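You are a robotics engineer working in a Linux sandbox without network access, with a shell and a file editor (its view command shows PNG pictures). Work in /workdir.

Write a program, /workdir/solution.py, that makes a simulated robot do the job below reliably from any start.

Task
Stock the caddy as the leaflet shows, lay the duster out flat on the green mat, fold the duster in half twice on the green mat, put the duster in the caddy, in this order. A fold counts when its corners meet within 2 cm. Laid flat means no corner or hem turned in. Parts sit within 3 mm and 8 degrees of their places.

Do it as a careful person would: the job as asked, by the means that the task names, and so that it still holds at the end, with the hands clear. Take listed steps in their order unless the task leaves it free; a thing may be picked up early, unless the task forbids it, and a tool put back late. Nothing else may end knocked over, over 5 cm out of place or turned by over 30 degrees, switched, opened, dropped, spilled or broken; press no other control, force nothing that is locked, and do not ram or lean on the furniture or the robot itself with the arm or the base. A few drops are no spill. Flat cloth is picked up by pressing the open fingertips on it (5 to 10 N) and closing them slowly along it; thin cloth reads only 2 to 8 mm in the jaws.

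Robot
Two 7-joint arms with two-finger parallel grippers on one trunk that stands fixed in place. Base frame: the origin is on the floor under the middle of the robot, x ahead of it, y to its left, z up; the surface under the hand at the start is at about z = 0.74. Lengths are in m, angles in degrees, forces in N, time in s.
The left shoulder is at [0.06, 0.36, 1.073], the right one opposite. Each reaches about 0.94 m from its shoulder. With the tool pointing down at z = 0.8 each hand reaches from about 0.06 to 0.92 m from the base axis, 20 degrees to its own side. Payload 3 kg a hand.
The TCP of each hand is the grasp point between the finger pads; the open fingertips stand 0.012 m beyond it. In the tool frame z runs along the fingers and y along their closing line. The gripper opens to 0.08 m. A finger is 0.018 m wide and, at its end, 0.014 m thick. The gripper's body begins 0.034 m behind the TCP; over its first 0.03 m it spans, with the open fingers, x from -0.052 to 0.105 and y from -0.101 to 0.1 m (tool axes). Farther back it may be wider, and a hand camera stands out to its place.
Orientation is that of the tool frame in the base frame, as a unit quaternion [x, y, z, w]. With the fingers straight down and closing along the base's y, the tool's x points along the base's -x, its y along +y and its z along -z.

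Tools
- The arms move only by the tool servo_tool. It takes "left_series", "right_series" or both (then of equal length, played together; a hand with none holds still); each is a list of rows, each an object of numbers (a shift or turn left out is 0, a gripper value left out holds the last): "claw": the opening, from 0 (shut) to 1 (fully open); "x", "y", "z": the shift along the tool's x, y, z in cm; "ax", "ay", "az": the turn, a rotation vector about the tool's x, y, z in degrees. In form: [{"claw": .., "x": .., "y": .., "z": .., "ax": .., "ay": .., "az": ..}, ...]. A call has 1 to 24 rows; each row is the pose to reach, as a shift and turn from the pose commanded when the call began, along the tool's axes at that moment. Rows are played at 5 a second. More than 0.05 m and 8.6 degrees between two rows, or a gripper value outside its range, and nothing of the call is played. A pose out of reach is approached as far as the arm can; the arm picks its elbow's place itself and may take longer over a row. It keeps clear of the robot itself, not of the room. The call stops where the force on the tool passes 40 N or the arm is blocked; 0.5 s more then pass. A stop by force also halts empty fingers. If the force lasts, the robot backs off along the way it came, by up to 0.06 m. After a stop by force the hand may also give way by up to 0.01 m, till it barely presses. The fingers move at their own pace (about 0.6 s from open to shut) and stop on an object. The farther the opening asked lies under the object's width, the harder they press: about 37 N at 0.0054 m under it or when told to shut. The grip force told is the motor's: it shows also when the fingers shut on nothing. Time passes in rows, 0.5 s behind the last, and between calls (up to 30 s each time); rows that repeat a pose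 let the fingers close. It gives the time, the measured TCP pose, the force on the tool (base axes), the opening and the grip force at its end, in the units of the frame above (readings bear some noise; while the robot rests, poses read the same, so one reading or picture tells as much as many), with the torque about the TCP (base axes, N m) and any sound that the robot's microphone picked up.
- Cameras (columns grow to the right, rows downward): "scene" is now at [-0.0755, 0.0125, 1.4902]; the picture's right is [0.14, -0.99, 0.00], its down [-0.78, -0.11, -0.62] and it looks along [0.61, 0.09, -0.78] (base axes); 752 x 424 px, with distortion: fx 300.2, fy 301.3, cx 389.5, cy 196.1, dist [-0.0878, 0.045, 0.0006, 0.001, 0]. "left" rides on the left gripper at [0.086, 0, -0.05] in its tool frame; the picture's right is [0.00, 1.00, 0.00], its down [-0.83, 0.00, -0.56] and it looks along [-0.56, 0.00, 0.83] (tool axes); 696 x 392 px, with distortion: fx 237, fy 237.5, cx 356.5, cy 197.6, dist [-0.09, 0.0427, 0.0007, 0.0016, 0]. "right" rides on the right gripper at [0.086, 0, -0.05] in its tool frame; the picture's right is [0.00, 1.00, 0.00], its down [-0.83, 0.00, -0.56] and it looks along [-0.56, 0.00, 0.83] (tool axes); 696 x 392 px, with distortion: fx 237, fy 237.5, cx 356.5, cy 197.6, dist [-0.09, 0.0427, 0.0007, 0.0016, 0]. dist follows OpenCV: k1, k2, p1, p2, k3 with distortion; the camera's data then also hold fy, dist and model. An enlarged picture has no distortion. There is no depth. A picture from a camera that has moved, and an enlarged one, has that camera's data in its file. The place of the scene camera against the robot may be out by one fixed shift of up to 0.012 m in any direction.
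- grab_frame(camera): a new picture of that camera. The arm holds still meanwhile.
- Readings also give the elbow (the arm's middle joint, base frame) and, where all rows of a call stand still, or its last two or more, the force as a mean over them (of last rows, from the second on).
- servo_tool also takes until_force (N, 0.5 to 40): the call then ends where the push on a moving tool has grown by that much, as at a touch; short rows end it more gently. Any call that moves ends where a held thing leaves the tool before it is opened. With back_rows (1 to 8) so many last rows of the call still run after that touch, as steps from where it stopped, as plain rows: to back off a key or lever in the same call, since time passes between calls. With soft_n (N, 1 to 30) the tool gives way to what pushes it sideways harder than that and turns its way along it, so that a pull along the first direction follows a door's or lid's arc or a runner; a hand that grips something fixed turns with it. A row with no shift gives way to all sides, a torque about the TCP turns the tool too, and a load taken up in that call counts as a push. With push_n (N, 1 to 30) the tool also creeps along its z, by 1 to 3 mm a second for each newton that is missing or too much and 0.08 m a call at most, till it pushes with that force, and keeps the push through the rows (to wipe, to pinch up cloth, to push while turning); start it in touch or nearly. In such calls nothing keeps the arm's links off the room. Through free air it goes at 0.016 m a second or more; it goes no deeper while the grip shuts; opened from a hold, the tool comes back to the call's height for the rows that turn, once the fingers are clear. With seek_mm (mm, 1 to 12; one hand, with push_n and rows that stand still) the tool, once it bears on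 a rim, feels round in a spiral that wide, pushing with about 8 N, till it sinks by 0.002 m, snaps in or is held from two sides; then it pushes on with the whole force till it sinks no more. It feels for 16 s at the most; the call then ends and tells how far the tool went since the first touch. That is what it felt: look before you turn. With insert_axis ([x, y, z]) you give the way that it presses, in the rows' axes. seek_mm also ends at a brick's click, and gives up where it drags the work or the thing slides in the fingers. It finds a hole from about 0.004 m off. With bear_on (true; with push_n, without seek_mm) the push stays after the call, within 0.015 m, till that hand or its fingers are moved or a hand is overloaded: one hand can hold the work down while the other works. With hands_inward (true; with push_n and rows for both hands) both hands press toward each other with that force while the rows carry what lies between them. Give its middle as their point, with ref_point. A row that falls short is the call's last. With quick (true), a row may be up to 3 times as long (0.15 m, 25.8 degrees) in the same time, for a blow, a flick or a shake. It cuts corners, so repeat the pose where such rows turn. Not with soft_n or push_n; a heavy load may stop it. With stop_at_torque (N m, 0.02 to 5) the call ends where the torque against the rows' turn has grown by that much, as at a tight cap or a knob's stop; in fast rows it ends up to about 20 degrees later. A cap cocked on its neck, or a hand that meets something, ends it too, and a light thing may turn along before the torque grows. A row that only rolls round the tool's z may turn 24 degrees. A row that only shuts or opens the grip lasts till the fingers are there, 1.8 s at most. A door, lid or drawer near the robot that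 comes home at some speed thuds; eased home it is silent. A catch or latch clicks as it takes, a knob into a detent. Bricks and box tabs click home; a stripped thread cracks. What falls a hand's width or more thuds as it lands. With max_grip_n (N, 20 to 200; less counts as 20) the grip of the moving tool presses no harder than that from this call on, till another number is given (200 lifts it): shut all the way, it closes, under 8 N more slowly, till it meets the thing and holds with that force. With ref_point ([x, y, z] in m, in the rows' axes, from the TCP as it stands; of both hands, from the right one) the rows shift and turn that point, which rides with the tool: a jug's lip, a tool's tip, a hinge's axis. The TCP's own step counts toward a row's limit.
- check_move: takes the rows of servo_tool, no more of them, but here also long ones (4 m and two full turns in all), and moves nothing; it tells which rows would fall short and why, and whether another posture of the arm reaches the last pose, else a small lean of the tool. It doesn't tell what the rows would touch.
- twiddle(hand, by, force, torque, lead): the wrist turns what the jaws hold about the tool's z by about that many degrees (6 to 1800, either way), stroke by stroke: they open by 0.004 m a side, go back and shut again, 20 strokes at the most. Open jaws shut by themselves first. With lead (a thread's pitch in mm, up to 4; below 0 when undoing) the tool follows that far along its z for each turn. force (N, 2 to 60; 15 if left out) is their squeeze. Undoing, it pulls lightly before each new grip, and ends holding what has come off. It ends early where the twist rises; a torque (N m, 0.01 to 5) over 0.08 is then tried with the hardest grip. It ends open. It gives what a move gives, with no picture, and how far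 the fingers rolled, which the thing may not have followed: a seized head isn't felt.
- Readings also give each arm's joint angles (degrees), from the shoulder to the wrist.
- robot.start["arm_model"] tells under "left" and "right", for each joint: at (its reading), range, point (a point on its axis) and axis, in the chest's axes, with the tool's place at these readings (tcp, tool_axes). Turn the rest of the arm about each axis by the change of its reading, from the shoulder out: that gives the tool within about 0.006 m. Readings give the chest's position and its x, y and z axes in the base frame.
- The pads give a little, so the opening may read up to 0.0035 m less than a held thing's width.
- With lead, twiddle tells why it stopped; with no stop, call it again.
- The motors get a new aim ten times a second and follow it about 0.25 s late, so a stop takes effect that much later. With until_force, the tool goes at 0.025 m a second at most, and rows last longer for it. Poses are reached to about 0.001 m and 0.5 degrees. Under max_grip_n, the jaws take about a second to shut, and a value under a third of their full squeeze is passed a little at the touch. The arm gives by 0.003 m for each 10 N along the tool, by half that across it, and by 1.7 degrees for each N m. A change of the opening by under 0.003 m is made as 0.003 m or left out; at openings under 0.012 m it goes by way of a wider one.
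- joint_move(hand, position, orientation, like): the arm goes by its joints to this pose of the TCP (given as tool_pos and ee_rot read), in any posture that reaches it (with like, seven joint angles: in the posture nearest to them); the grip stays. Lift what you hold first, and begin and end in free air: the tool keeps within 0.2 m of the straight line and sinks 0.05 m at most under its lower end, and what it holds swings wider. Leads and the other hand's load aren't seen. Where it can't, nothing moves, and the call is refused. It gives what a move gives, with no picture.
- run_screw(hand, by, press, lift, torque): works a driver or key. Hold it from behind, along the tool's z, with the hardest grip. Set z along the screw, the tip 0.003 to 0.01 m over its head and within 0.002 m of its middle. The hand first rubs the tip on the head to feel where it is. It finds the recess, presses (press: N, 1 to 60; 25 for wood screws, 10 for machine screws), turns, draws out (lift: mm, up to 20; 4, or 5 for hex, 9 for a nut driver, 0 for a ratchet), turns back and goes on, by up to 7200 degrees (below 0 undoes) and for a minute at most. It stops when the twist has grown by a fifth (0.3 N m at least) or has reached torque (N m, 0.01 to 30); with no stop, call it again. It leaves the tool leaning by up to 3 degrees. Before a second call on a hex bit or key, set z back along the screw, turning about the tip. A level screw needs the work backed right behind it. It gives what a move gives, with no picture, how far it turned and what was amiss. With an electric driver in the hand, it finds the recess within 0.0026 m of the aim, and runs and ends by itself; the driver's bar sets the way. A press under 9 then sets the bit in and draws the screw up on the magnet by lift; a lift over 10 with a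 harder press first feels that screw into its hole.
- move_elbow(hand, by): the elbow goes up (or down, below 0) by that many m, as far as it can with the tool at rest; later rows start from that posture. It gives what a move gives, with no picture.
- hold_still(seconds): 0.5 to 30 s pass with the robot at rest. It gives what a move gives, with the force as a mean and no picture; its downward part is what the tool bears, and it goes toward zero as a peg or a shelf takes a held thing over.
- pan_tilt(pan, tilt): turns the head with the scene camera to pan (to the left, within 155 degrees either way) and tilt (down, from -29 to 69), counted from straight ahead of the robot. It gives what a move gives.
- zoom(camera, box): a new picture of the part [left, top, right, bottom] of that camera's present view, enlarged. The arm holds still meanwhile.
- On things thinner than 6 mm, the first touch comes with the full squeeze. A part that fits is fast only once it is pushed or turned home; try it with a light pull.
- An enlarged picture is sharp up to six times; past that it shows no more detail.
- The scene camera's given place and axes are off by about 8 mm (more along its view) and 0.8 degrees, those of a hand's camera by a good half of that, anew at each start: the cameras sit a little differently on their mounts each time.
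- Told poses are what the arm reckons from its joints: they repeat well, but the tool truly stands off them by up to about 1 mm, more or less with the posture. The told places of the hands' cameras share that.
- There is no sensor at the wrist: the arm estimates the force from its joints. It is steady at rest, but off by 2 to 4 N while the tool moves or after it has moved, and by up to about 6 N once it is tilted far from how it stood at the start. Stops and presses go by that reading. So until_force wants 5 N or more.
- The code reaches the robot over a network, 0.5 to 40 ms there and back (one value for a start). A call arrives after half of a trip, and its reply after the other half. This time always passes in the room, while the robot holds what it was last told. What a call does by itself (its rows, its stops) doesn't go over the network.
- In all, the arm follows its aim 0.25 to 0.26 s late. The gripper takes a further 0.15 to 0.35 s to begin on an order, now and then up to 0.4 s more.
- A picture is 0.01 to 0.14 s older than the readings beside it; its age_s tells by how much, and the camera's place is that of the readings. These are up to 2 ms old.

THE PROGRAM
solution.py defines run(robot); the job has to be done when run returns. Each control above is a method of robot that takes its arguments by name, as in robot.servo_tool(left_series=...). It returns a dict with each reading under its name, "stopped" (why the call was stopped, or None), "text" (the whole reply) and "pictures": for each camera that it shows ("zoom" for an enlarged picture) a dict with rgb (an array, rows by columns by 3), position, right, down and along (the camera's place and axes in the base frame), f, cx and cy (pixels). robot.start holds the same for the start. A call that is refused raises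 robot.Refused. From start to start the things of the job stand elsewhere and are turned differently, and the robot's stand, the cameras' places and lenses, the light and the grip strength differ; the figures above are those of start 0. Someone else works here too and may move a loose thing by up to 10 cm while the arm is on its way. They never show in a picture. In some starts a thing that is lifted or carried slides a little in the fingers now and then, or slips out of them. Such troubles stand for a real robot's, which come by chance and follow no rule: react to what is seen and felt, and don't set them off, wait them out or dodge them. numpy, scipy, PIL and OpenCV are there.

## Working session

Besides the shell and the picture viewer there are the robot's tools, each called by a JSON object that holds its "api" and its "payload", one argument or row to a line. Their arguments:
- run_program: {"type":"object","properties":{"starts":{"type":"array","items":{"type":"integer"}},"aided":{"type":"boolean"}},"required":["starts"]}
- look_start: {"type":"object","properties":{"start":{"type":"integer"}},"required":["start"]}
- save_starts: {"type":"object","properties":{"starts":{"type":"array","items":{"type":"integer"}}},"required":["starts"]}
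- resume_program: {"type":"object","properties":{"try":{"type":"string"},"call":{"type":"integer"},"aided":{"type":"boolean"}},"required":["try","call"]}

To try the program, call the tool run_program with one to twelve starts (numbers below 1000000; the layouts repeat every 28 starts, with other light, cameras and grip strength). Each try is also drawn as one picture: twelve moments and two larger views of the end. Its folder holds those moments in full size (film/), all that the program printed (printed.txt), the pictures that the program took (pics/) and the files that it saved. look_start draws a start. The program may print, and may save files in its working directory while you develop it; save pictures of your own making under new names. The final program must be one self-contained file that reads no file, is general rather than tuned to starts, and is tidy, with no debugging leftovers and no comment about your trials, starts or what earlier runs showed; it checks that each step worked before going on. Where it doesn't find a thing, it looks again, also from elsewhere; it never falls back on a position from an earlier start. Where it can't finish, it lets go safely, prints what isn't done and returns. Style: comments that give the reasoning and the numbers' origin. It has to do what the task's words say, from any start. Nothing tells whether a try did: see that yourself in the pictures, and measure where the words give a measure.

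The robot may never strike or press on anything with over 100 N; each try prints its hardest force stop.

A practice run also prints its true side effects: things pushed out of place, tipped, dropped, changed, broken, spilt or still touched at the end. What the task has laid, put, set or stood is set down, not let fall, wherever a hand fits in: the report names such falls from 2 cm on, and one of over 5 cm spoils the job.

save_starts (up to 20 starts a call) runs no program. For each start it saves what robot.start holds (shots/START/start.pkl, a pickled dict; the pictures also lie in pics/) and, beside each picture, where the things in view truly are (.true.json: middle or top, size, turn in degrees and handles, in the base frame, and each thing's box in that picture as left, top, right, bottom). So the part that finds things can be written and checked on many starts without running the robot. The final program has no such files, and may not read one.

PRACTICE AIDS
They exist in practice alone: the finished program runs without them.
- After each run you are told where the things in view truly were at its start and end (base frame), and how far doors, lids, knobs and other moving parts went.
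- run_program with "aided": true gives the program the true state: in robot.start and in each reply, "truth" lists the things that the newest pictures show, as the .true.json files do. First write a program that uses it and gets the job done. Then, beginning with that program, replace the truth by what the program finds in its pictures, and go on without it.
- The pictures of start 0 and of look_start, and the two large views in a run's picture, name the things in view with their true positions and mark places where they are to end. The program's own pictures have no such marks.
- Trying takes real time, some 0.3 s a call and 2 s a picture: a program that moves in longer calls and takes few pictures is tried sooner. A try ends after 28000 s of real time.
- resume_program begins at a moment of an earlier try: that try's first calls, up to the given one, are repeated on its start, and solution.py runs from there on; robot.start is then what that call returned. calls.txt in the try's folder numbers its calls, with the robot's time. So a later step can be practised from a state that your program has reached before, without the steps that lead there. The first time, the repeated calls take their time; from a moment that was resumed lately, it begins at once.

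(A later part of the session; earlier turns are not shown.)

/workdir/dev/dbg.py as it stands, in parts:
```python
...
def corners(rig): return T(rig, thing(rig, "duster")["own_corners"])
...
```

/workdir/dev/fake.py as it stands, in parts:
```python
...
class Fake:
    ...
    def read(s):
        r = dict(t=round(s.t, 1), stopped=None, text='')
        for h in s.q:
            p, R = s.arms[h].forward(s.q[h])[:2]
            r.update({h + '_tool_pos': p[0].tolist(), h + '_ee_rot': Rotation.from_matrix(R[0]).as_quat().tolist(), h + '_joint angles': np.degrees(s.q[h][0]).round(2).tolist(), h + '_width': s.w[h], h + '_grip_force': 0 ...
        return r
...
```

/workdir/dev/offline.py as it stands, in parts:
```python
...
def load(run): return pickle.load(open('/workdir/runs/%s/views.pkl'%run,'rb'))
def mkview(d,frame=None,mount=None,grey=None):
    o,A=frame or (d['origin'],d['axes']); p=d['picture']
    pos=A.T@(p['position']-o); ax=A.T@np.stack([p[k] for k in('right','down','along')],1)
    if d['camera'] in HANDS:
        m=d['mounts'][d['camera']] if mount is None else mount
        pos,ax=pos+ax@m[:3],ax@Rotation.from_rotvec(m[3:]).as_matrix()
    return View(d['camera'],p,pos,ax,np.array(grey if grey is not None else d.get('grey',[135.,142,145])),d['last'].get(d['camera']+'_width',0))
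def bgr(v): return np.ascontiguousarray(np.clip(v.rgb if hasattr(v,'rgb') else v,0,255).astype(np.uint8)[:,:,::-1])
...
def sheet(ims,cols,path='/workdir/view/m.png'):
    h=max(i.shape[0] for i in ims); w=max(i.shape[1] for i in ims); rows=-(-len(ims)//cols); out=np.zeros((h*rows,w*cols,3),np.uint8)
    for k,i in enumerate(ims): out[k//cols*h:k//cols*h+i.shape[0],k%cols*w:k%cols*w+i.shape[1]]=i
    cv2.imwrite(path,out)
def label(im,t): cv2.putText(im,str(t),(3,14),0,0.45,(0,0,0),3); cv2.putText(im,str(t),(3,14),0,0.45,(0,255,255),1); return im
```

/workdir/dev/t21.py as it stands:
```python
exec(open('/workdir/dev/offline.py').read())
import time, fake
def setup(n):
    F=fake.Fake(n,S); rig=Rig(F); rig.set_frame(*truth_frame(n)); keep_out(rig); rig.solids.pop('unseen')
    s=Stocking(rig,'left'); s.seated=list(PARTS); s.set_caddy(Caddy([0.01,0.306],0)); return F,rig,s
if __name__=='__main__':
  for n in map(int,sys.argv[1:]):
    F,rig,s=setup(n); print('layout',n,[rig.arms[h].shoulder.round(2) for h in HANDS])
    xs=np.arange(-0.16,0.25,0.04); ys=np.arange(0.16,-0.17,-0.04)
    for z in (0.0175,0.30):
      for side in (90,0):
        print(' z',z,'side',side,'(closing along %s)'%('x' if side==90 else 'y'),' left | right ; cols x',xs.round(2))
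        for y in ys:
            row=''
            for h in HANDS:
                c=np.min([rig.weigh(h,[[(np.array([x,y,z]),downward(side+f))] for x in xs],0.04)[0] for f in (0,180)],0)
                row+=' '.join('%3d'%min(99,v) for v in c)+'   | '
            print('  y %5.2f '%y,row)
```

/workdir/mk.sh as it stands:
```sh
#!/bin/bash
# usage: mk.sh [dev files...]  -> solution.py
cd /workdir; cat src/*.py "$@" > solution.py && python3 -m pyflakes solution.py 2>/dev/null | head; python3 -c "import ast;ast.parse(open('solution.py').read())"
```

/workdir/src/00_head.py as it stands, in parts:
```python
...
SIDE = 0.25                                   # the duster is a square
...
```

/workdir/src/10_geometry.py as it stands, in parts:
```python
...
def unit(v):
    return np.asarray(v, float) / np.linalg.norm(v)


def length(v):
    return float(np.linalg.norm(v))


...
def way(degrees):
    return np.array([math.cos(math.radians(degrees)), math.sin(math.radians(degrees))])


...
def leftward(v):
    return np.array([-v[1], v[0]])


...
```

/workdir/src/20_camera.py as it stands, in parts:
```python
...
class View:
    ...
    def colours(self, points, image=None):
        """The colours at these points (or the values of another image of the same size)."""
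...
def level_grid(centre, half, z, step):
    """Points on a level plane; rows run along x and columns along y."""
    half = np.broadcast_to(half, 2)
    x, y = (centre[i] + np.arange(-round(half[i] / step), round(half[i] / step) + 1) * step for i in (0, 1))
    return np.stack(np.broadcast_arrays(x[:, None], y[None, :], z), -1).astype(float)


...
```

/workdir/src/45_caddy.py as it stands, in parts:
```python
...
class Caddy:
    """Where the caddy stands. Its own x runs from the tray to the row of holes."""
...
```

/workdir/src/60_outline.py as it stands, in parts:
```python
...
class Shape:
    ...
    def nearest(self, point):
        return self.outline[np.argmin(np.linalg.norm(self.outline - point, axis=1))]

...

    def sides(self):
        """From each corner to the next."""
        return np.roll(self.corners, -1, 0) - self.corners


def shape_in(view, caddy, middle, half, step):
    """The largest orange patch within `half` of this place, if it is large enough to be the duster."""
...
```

```bash
cd /workdir; cat dev/offline.py | head -40; cat dev/t20.py; cat dev/tiles.py; sed -n 80,142p src/45_caddy.py
```

```text
import sys,pickle,os; sys.path[:0]=['/workdir','/workdir/dev']
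os.chdir('/tmp'); import solution as S; os.chdir('/workdir')
import numpy as np, cv2
from solution import *
def truth_frame(n):
    import json,glob
    for f in glob.glob('/workdir/shots/%d/pics/*.true.json'%(n%28)):
        for t in json.load(open(f))['things']:
            if t['name']=='green mat': return np.array(t['top'])-[0,0,0.002], spin(t['yaw']-90)
def load(run): return pickle.load(open('/workdir/runs/%s/views.pkl'%run,'rb'))
def mkview(d,frame=None,mount=None,grey=None):
    o,A=frame or (d['origin'],d['axes']); p=d['picture']
    pos=A.T@(p['position']-o); ax=A.T@np.stack([p[k] for k in('right','down','along')],1)
    if d['camera'] in HANDS:
        m=d['mounts'][d['camera']] if mount is None else mount
        pos,ax=pos+ax@m[:3],ax@Rotation.from_rotvec(m[3:]).as_matrix()
    return View(d['camera'],p,pos,ax,np.array(grey if grey is not None else d.get('grey',[135.,142,145])),d['last'].get(d['camera']+'_width',0))
def bgr(v): return np.ascontiguousarray(np.clip(v.rgb if hasattr(v,'rgb') else v,0,255).astype(np.uint8)[:,:,::-1])
def dots(im,v,P,col=(0,0,255),r=1,k=1):
    for u in v.pixels(np.reshape(P,(-1,3)))[0]:
        if abs(u).max()<5000: cv2.circle(im,(int((u[0]+.5)*k*16-8),int((u[1]+.5)*k*16-8)),r*16,col,-1,cv2.LINE_AA,4)
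def sheet(ims,cols,path='/workdir/view/m.png'):
    h=max(i.shape[0] for i in ims); w=max(i.shape[1] for i in ims); rows=-(-len(ims)//cols); out=np.zeros((h*rows,w*cols,3),np.uint8)
    for k,i in enumerate(ims): out[k//cols*h:k//cols*h+i.shape[0],k%cols*w:k%cols*w+i.shape[1]]=i
    cv2.imwrite(path,out)
def label(im,t): cv2.putText(im,str(t),(3,14),0,0.45,(0,0,0),3); cv2.putText(im,str(t),(3,14),0,0.45,(0,255,255),1); return im
exec(open('/workdir/dev/t21.py').read().split("if __name__")[0])
LEAF={0:(.278,-2),2:(.236,-5),8:(.222,-3),7:(.264,-1),14:(.266,0),15:(.28,-3),23:(.262,-1),4:(.276,-1),22:(.236,-3),19:(.23,4),1:(.238,3),3:(.248,0)}
def poly(P):
    P=np.array(P,float); return Shape(np.concatenate([np.linspace(P[i-1],P[i],int(length(P[i]-P[i-1])*1000),endpoint=False) for i in range(len(P))]),True,None)
def setup2(n):
    F,rig,s=setup(n); x,t=LEAF[n]; axes=spin(t)@spin(20,[0,1,0])
    rig.solids['leaflet']=Solid([x,0.29,0]+axes@[0.03,0,0.142],[0.03,0.24,0.145],axes); return F,rig,s
for n in map(int,sys.argv[1:]):
    F,rig,s=setup2(n); d=Duster(rig,s)
    d.look=lambda e: None; d.unmoved=lambda *a: True; d.has_cloth=lambda h: True
    _c=d.plan_lay; LAST=[None]; rig.n=0; os.chdir('/tmp')
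    if hasattr(S,'LAST'): S.LAST.update(im=np.zeros((300,300,3),np.uint8),K=np.random.rand(4,3))
    def ch(g,o,sp):
        t=time.time(); r=_c(g,o,sp); LAST[0]=r[1] or LAST[0]
        print('   plan',o.hang,'cost %.1f'%r[0],r[1] and (r[1][0],r[1][2].round(3).tolist(),round(float(r[1][3]),1)),[(h,(path[0][0][:2]*1000).round().tolist(),round(heading(path[0][1][:,0])),(path[-2][0][:2]*1000).round().tolist()) for h,path,q in r[2] or []],'%.1fs'%(time.time()-t)); return r
    d.plan_lay=ch; print(n)
    _f=d.plan_fold
    def pf(*a):
        r=_f(*a); print('   fold cost %.1f'%r[0],[(h,(path[0][0][:2]*1000).round().tolist(),round(heading(path[0][1][:,0])),(path[-2][0][:2]*1000).round().tolist()) for h,path,q in r[2]]); return r
    d.plan_fold=pf
    def put(P): P=np.array(P)@np.array([way(LAST[0][0]),way(LAST[0][0]+90)])+LAST[0][1]; d.shape=poly(P)
    try:
        SQ=np.array(SQUARE.outline)[[0,1,3,2]]
        d.shape=poly([[.2,-.02],[.25,-.1],[.38,-.08],[.33,.04]]); d.spread()
        put([(0.023, 0), (-0.1,0.03),(-0.25, 0.07), (-0.325, 0), (-0.26, -0.06)]); d.spread()
        put([(0,-.175),(0,.175),(-.175,0)]); d.spread()
        put(SQ); d.spread(); put(SQ); print('  sq',d.lies_flat()); d.fold_first()
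        put(np.maximum(SQ,[HOLD-SIDE/2,-1])); d.fold_second(); print('  t',F.t,F.short[:5])
    except Unfinished as e: print(e)
import sys,glob,cv2,numpy as np
run=sys.argv[1]; rows=[]; W=int(sys.argv[2]); 
for n in sys.argv[3:]:
    ims=[cv2.resize(cv2.imread(f),(W,W),interpolation=cv2.INTER_AREA) for f in sorted(glob.glob('/workdir/runs/%s_start%s/t[0-9][0-9].jpg'%(run,n)))]
    if ims: cv2.putText(ims[0],n,(3,W-6),0,.7,(255,255,255),2)
    rows.append(ims)
c=min(max(map(len,rows)),2000//W); rows=[r[i:i+c] for r in rows for i in range(0,max(1,len(r)),c)]
out=np.zeros((W*len(rows),W*c,3),np.uint8)
for i,r in enumerate(rows):
    for j,im in enumerate(r): out[i*W:i*W+W,j*W:j*W+W]=im
cv2.imwrite('/workdir/view/m.png',out)
    local, outward = [], []
    for part in empty:
        half = girth(part) + PLAY
        for angle in np.arange(0, 360, 15.0):
            out, edge = way(angle), way(angle) * half
            if part.square:
                out = way(90 * round(angle / 90))
                edge = out * half + leftward(out) * wrap(angle, 90) / 60 * half
            local.append([HOLE_ROW, part.hole] + edge)
            outward.append(-out)
    for s in np.linspace(-1, 1, 15):
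        local += [[CADDY_HALF[0], 0.095 * s], [0.072, 0.085 * s], [0.1 + 0.02 * s, -CADDY_HALF[1]]]
        outward += [[1, 0], [-1, 0], [0, -1]]
    local, outward = np.array(local), np.array(outward, float)
    for reach in (0.005, 0.003, 0.002):
        points, normals = caddy.place(local, RIM), np.c_[outward, np.zeros(len(local))] @ spin(caddy.turn).T
        offsets = edge_offsets(view, points, normals, reach, woodness, 10, run=0.0008)
        free = view.pixels(points)[1] & (True if hidden is None else ~hidden(points))
        found = np.isfinite(offsets) & free
        if found.sum() < max(20, 0.3 * free.sum()):
            return None
        arms = points[found, :2] - caddy.middle
        slopes = np.c_[normals[found, :2], np.radians(arms[:, 0] * normals[found, 1] - arms[:, 1] * normals[found, 0])]
        fit = least_squares(lambda x: np.r_[soften((slopes @ x - offsets[found]) / (reach / 6)), x / [0.005, 0.005, 1]],
                            np.zeros(3), x_scale=[0.001, 0.001, 0.3])
        caddy = Caddy(caddy.middle + fit.x[:2], caddy.turn + fit.x[2])
    return caddy if np.median(np.abs(slopes @ fit.x - offsets[found])) < 0.0005 else None


def locate_caddy(rig, hand, views, empty):
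    """Find the caddy in these views (or new ones), and measure it from close above its holes."""
    for target, distance in (([0.02, 0.33, 0], 0.38), ([0.02, 0.2, 0], 0.42), ([0.05, 0.36, 0], 0.42)):
        caddy = caddy_in(views) if views else None
        if caddy:
            view = look_from(rig, [hand], caddy.place([HOLE_ROW, 0], RIM), 0.24)
            caddy = refine_caddy(caddy, view, empty)
        if caddy:
            return caddy
        views = [look_from(rig, [hand], target, distance)]
    raise Unfinished("the caddy can't be found")


def leaflet_in(views):
    """The leaflet's board as a solid, from the line where its white foot meets the table.

    The board is 0.42 wide and 0.265 high, and leans back by 20 degrees. None if no such line shows."""
    def whiteness(points):
        total, count = np.zeros((2,) + points.shape[:-1])
        for view in views:
            rgb, seen = view.colours(points)
            total += np.clip(rgb.min(-1) / view.grey.min() - 1, 0, 0.25) * seen
            count += seen
        return total / np.maximum(count, 1)

    slope = np.array([math.tan(math.radians(20)), 0, 1])
    x, turn, y = np.meshgrid(np.arange(0.15, 0.38, 0.002), np.arange(-12, 13.0), np.linspace(-0.16, 0.16, 25), indexing="ij")
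    foot = np.stack([x - y * np.tan(np.radians(turn)), 0.29 + y, 0 * x], -1)
    step = (whiteness(foot + 0.006 * slope + [0.001, 0, 0]) - whiteness(foot - [0.004, 0, 0])).mean(-1)
    i, j = np.unravel_index(np.argmax(step), step.shape)
    if step[i, j] < 0.06:
        return None
    axes = spin(turn[i, j, 0]) @ spin(20, [0, 1, 0])
    return Solid([x[i, j, 0], 0.29, 0] + axes @ [0.03, 0, 0.142], [0.03, 0.24, 0.145], axes)
```

```bash
cd /workdir; cp -r src src_bak_035; python3 - <<'E'
import re
p='src/60_outline.py'; s=open(p).read()
s=s.replace('''    def sides(self):
        """From each corner to the next."""
        return np.roll(self.corners, -1, 0) - self.corners
''','''    def frame(self):
        """Where the straight lines along the four sides meet: the corners as they would lie if none
        of them curled."""
        normals, offsets = [], []
        for corner, side in zip(self.box, sides(self.box)):
            along, inward = (self.outline - corner) @ unit(side), (self.outline - corner) @ leftward(unit(side))
            middle = (np.abs(along / length(side) - 0.5) < 0.33) & (inward < 0.04)
            slope, start = np.polyfit(along[middle], inward[middle], 1) if middle.sum() > 20 else (0, 0)
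            normals.append(leftward(unit(side)) - slope * unit(side))
            offsets.append(normals[-1] @ corner + start)
        return np.array([np.linalg.lstsq([normals[i - 1], normals[i]], [offsets[i - 1], offsets[i]], rcond=None)[0] for i in range(4)])

    def shortfalls(self):
        """How far the outline stays from each corner of the frame."""
        return np.array([length(corner - self.nearest(corner)) for corner in self.frame()])


def sides(corners):
    """From each corner to the next."""
    return np.roll(corners, -1, 0) - corners
''')
open(p,'w').write(s)
E
cat > dev/t40.py <<'E'
exec(open('/workdir/dev/offline.py').read())
import glob
rows=[]
for run in sorted(glob.glob('runs/035_start*')):
    V=load(run[5:]); caddy=Caddy([0.01,0.306],0)
    for i,d in enumerate(V):
        if 'held' not in d or not d['truth']: continue
        t=[t for t in d['truth'] if t['name']=='duster']
        if not t or t[0]['lies_open']<0.8: continue
        t=t[0]; K=(np.array(t['own_corners'])-d['origin'])@d['axes']; v=mkview(d)
        s=shape_in(v,caddy,K[:,:2].mean(0),0.2,0.001)
        if s is None: continue
        F=s.frame(); sh=s.shortfalls(); L=np.linalg.norm(sides(F),axis=1)
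        for k in range(4):
            j=np.argmin(np.linalg.norm(K[:,:2]-F[k],axis=1)); tip=s.nearest(F[k])
            rows.append((sh[k],length(K[j,:2]-F[k]),K[j,2],length(K[j,:2]-tip),length(K[j,:2]-s.corners[np.argmin(np.linalg.norm(s.corners-F[k],axis=1))]),t['lies_open'],s.area/SIDE**2,L.min(),L.max(),sh.max()))
R=np.array(rows); np.save('/tmp/flat.npy',R)
for a,b in zip([0,2,4,6,8,10,12,15,20],[2,4,6,8,10,12,15,20,99]):
    m=(R[:,0]*1000>=a)&(R[:,0]*1000<b)
    if m.any(): print(a,b,m.sum(),'true short',np.percentile(R[m,1]*1000,[10,50,90,100]).round(),'z',np.percentile(R[m,2]*1000,[10,50,90,100]).round(),'tip err',np.percentile(R[m,3]*1000,[50,90]).round(1),np.percentile(R[m,4]*1000,[50,90]).round(1))
R=R[::4]
for o in sorted(set(R[:,5])):
    m=R[:,5]==o; print(o,m.sum(),'area',np.percentile(R[m,6],[0,50,100]).round(3),'Lmin',np.percentile(R[m,7]*1000,[0,50,100]).round(),'Lmax',np.percentile(R[m,8]*1000,[0,50,100]).round(),'maxshort',np.percentile(R[m,9]*1000,[0,50,100]).round())
E
./mk.sh; python3 dev/t40.py
```

```text
0 2 85 true short [ 1.  3.  9. 40.] z [ 3.  9. 16. 24.] tip err [3.3 8.5] [2.9 6.3]
2 4 102 true short [ 2.  4.  8. 11.] z [ 3.  8. 16. 23.] tip err [3.1 6. ] [2.7 5.4]
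4 6 74 true short [ 3.  7. 13. 26.] z [ 3.  6. 20. 23.] tip err [3.3 9.1] [3.4 7.6]
6 8 57 true short [ 5. 10. 15. 20.] z [ 3.  5. 16. 22.] tip err [4.8 8.5] [3.1 8.2]
8 10 30 true short [ 8. 12. 18. 21.] z [ 3. 12. 17. 20.] tip err [4.5 9.2] [5.  9.1]
10 12 16 true short [11. 14. 18. 20.] z [ 3.  8. 18. 19.] tip err [5.7 7.5] [6.  8.3]
12 15 20 true short [14. 19. 26. 27.] z [ 3. 12. 18. 30.] tip err [ 7.6 14. ] [ 7.  13.8]
15 20 8 true short [21. 28. 34. 34.] z [ 3.  6. 16. 16.] tip err [13.3 17.2] [12.1 26. ]
20 99 4 true short [33. 37. 38. 38.] z [ 2.  3. 25. 34.] tip err [15.5 16.8] [21.2 26.5]
0.87 2 area [0.911 0.912 0.914] Lmin [220. 221. 222.] Lmax [255. 257. 258.] maxshort [ 8. 12. 16.]
0.88 4 area [0.911 0.923 0.931] Lmin [204. 219. 228.] Lmax [258. 259. 262.] maxshort [ 9. 13. 22.]
0.89 4 area [0.924 0.929 0.936] Lmin [208. 225. 227.] Lmax [252. 257. 271.] maxshort [ 6. 12. 15.]
0.9 1 area [0.943 0.943 0.943] Lmin [229. 229. 229.] Lmax [256. 256. 256.] maxshort [12. 12. 12.]
0.91 1 area [0.956 0.956 0.956] Lmin [232. 232. 232.] Lmax [255. 255. 255.] maxshort [12. 12. 12.]
0.92 9 area [0.961 0.966 0.99 ] Lmin [226. 240. 248.] Lmax [251. 255. 260.] maxshort [ 8. 13. 21.]
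0.93 6 area [0.973 0.981 0.991] Lmin [237. 242. 246.] Lmax [253. 255. 261.] maxshort [ 4. 10. 17.]
0.94 8 area [0.985 0.991 0.994] Lmin [226. 242. 246.] Lmax [255. 258. 260.] maxshort [ 5. 14. 22.]
0.95 11 area [0.992 0.998 1.01 ] Lmin [239. 246. 249.] Lmax [253. 256. 260.] maxshort [ 8. 11. 18.]
0.96 23 area [0.998 1.01  1.016] Lmin [240. 247. 251.] Lmax [254. 256. 262.] maxshort [ 4.  8. 13.]
0.97 13 area [1.014 1.023 1.03 ] Lmin [244. 249. 254.] Lmax [255. 257. 262.] maxshort [ 4.  8. 20.]
0.98 12 area [1.017 1.029 1.035] Lmin [248. 250. 253.] Lmax [255. 258. 260.] maxshort [ 3.  8. 17.]
0.99 4 area [1.026 1.034 1.036] Lmin [252. 253. 254.] Lmax [255. 256. 256.] maxshort [4. 7. 9.]
1.0 1 area [1.045 1.045 1.045] Lmin [254. 254. 254.] Lmax [257. 257. 257.] maxshort [6. 6. 6.]
```

```bash
cd /workdir; cat > dev/t41.py <<'E'
exec(open('/workdir/dev/offline.py').read())
import glob
ims=[]
for run in sorted(glob.glob('runs/035_start*')):
    V=load(run[5:]); caddy=Caddy([0.01,0.306],0)
    for i,d in enumerate(V):
        if 'held' not in d or not d['truth']: continue
        t=[t for t in d['truth'] if t['name']=='duster']
        if not t or t[0]['lies_open']<0.93: continue
        t=t[0]; K=(np.array(t['own_corners'])-d['origin'])@d['axes']; v=mkview(d)
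        s=shape_in(v,caddy,K[:,:2].mean(0),0.2,0.001)
        F=s.frame(); sh=s.shortfalls()
        for k in range(4):
            j=np.argmin(np.linalg.norm(K[:,:2]-F[k],axis=1)); ts=length(K[j,:2]-F[k])
            if ts>0.008:
                u=unit(F[k-3]-F[k]); g=level_grid([0.025,0.025],0.04,0,0.0005)[...,:2]; P=F[k]+g[...,:1]*u+g[...,1:]*leftward(u)
                rgb,_=v.colours(np.concatenate([P,np.full(P.shape[:2]+(1,),0.004)],-1)); im=bgr(rgb)
                q=K[j,:2]-F[k]; cv2.circle(im,(int((q@leftward(u)+.015)/.0005),int((q@u+.015)/.0005)),2,(255,0,0),-1)
                held=d['held'] is not None and np.linalg.norm(d['held']-F[k],axis=1).min()<0.07
                ims.append((ts,label(im,'%s%d/%d z%d'%('H' if held else 'f',sh[k]*1000,ts*1000,K[j,2]*1000))))
ims.sort(key=lambda a:a[0]); print(len(ims)); ims=ims[:-30:2][:30]+ims[-30:]
sheet([i for _,i in ims],10)
E
python3 dev/t41.py
```

```text
133
```

View /workdir/view/m.png

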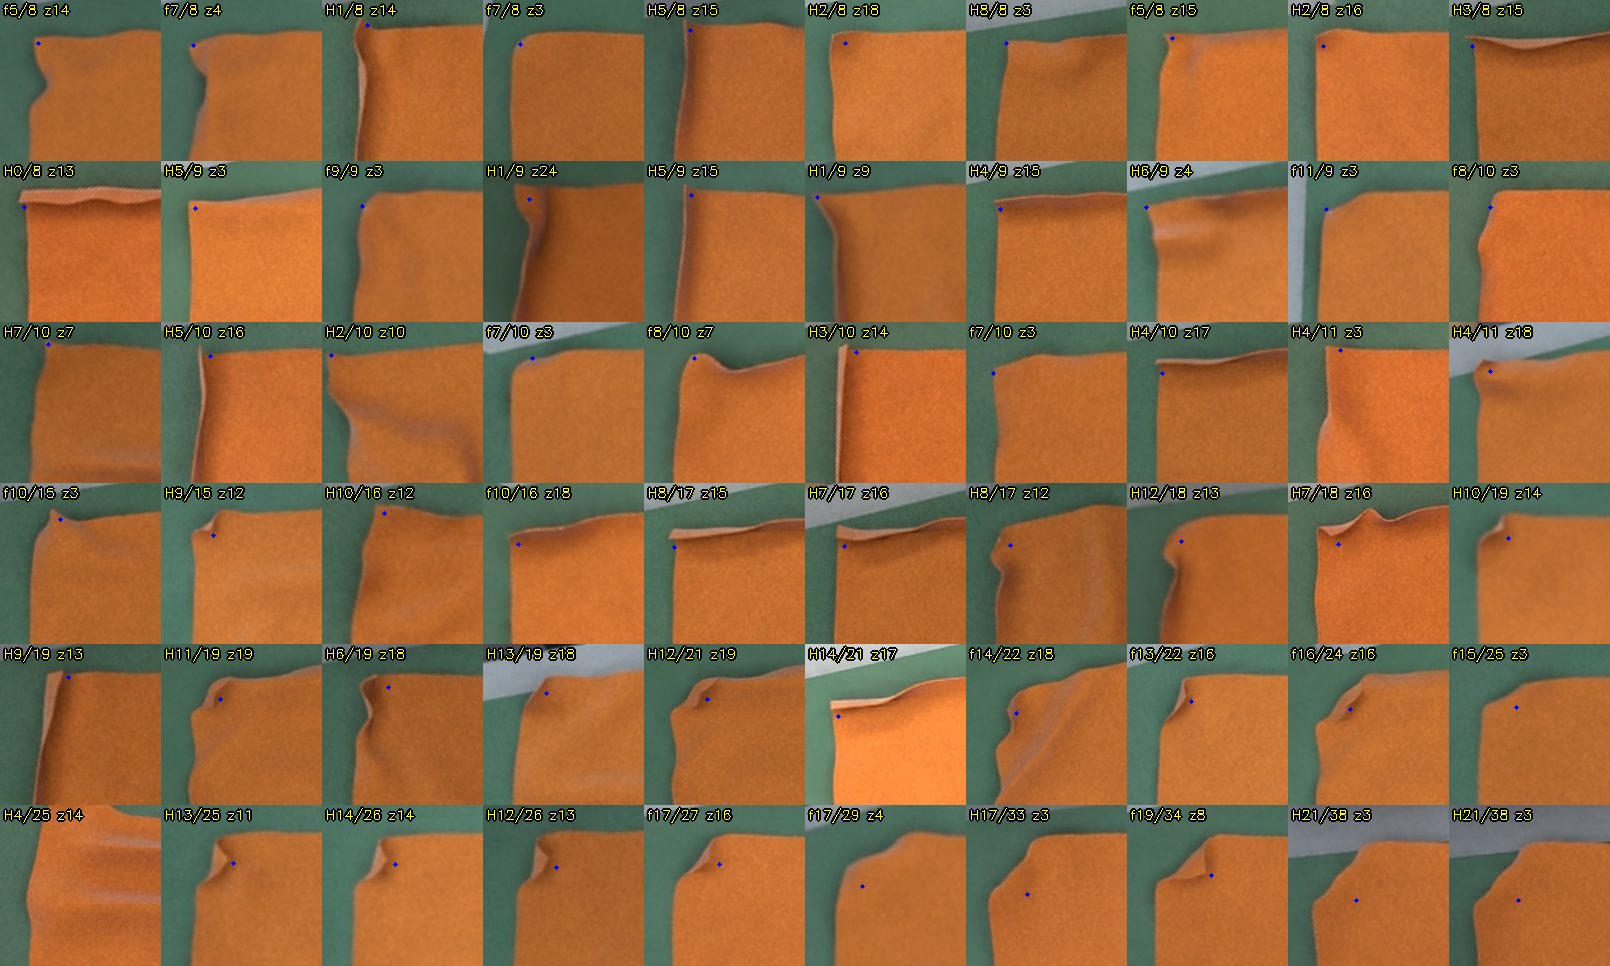

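```bash
cd /workdir; cat > dev/t42.py <<'E'
exec(open('/workdir/dev/offline.py').read())
import glob,json
ims={}
for run in sorted(glob.glob('runs/%s_start*'%sys.argv[1])):
    V=load(run[5:]); caddy=Caddy([0.01,0.306],0)
    for r in map(json.loads,open(run+'/res.jsonl')):
        if r.get('miss') or r['lies']<0.85 or not eval(sys.argv[2]): continue
        v=mkview(V[r['view']]); K=np.array(r['K']); a,b=K[r['idx'],:2]; f=way(r['direction']); m=(a+b)/2
        g=level_grid([-0.025,0],[0.045,0.145],0,0.0009)[...,:2]; P=m+g[...,:1]*f+g[...,1:]*leftward(f)
        im=bgr(v.colours(np.concatenate([P,np.full(P.shape[:2]+(1,),0.004)],-1))[0])
        ims.setdefault(r[sys.argv[3]],[]).append(label(im,'%s %s z%s'%(r[sys.argv[3]],r['lies'],(K[r['idx'],2]*1000).round().astype(int).tolist())))
n=max(map(len,ims.values())); n=min(n,11); keys=sorted(ims)
sheet([ims[k][i] if i<len(ims[k]) else np.zeros((5,5,3),np.uint8) for i in range(n) for k in keys],len(keys))
E
python3 dev/t42.py 035 "r['hold']>0.022" z
```

```text
(no output)
```

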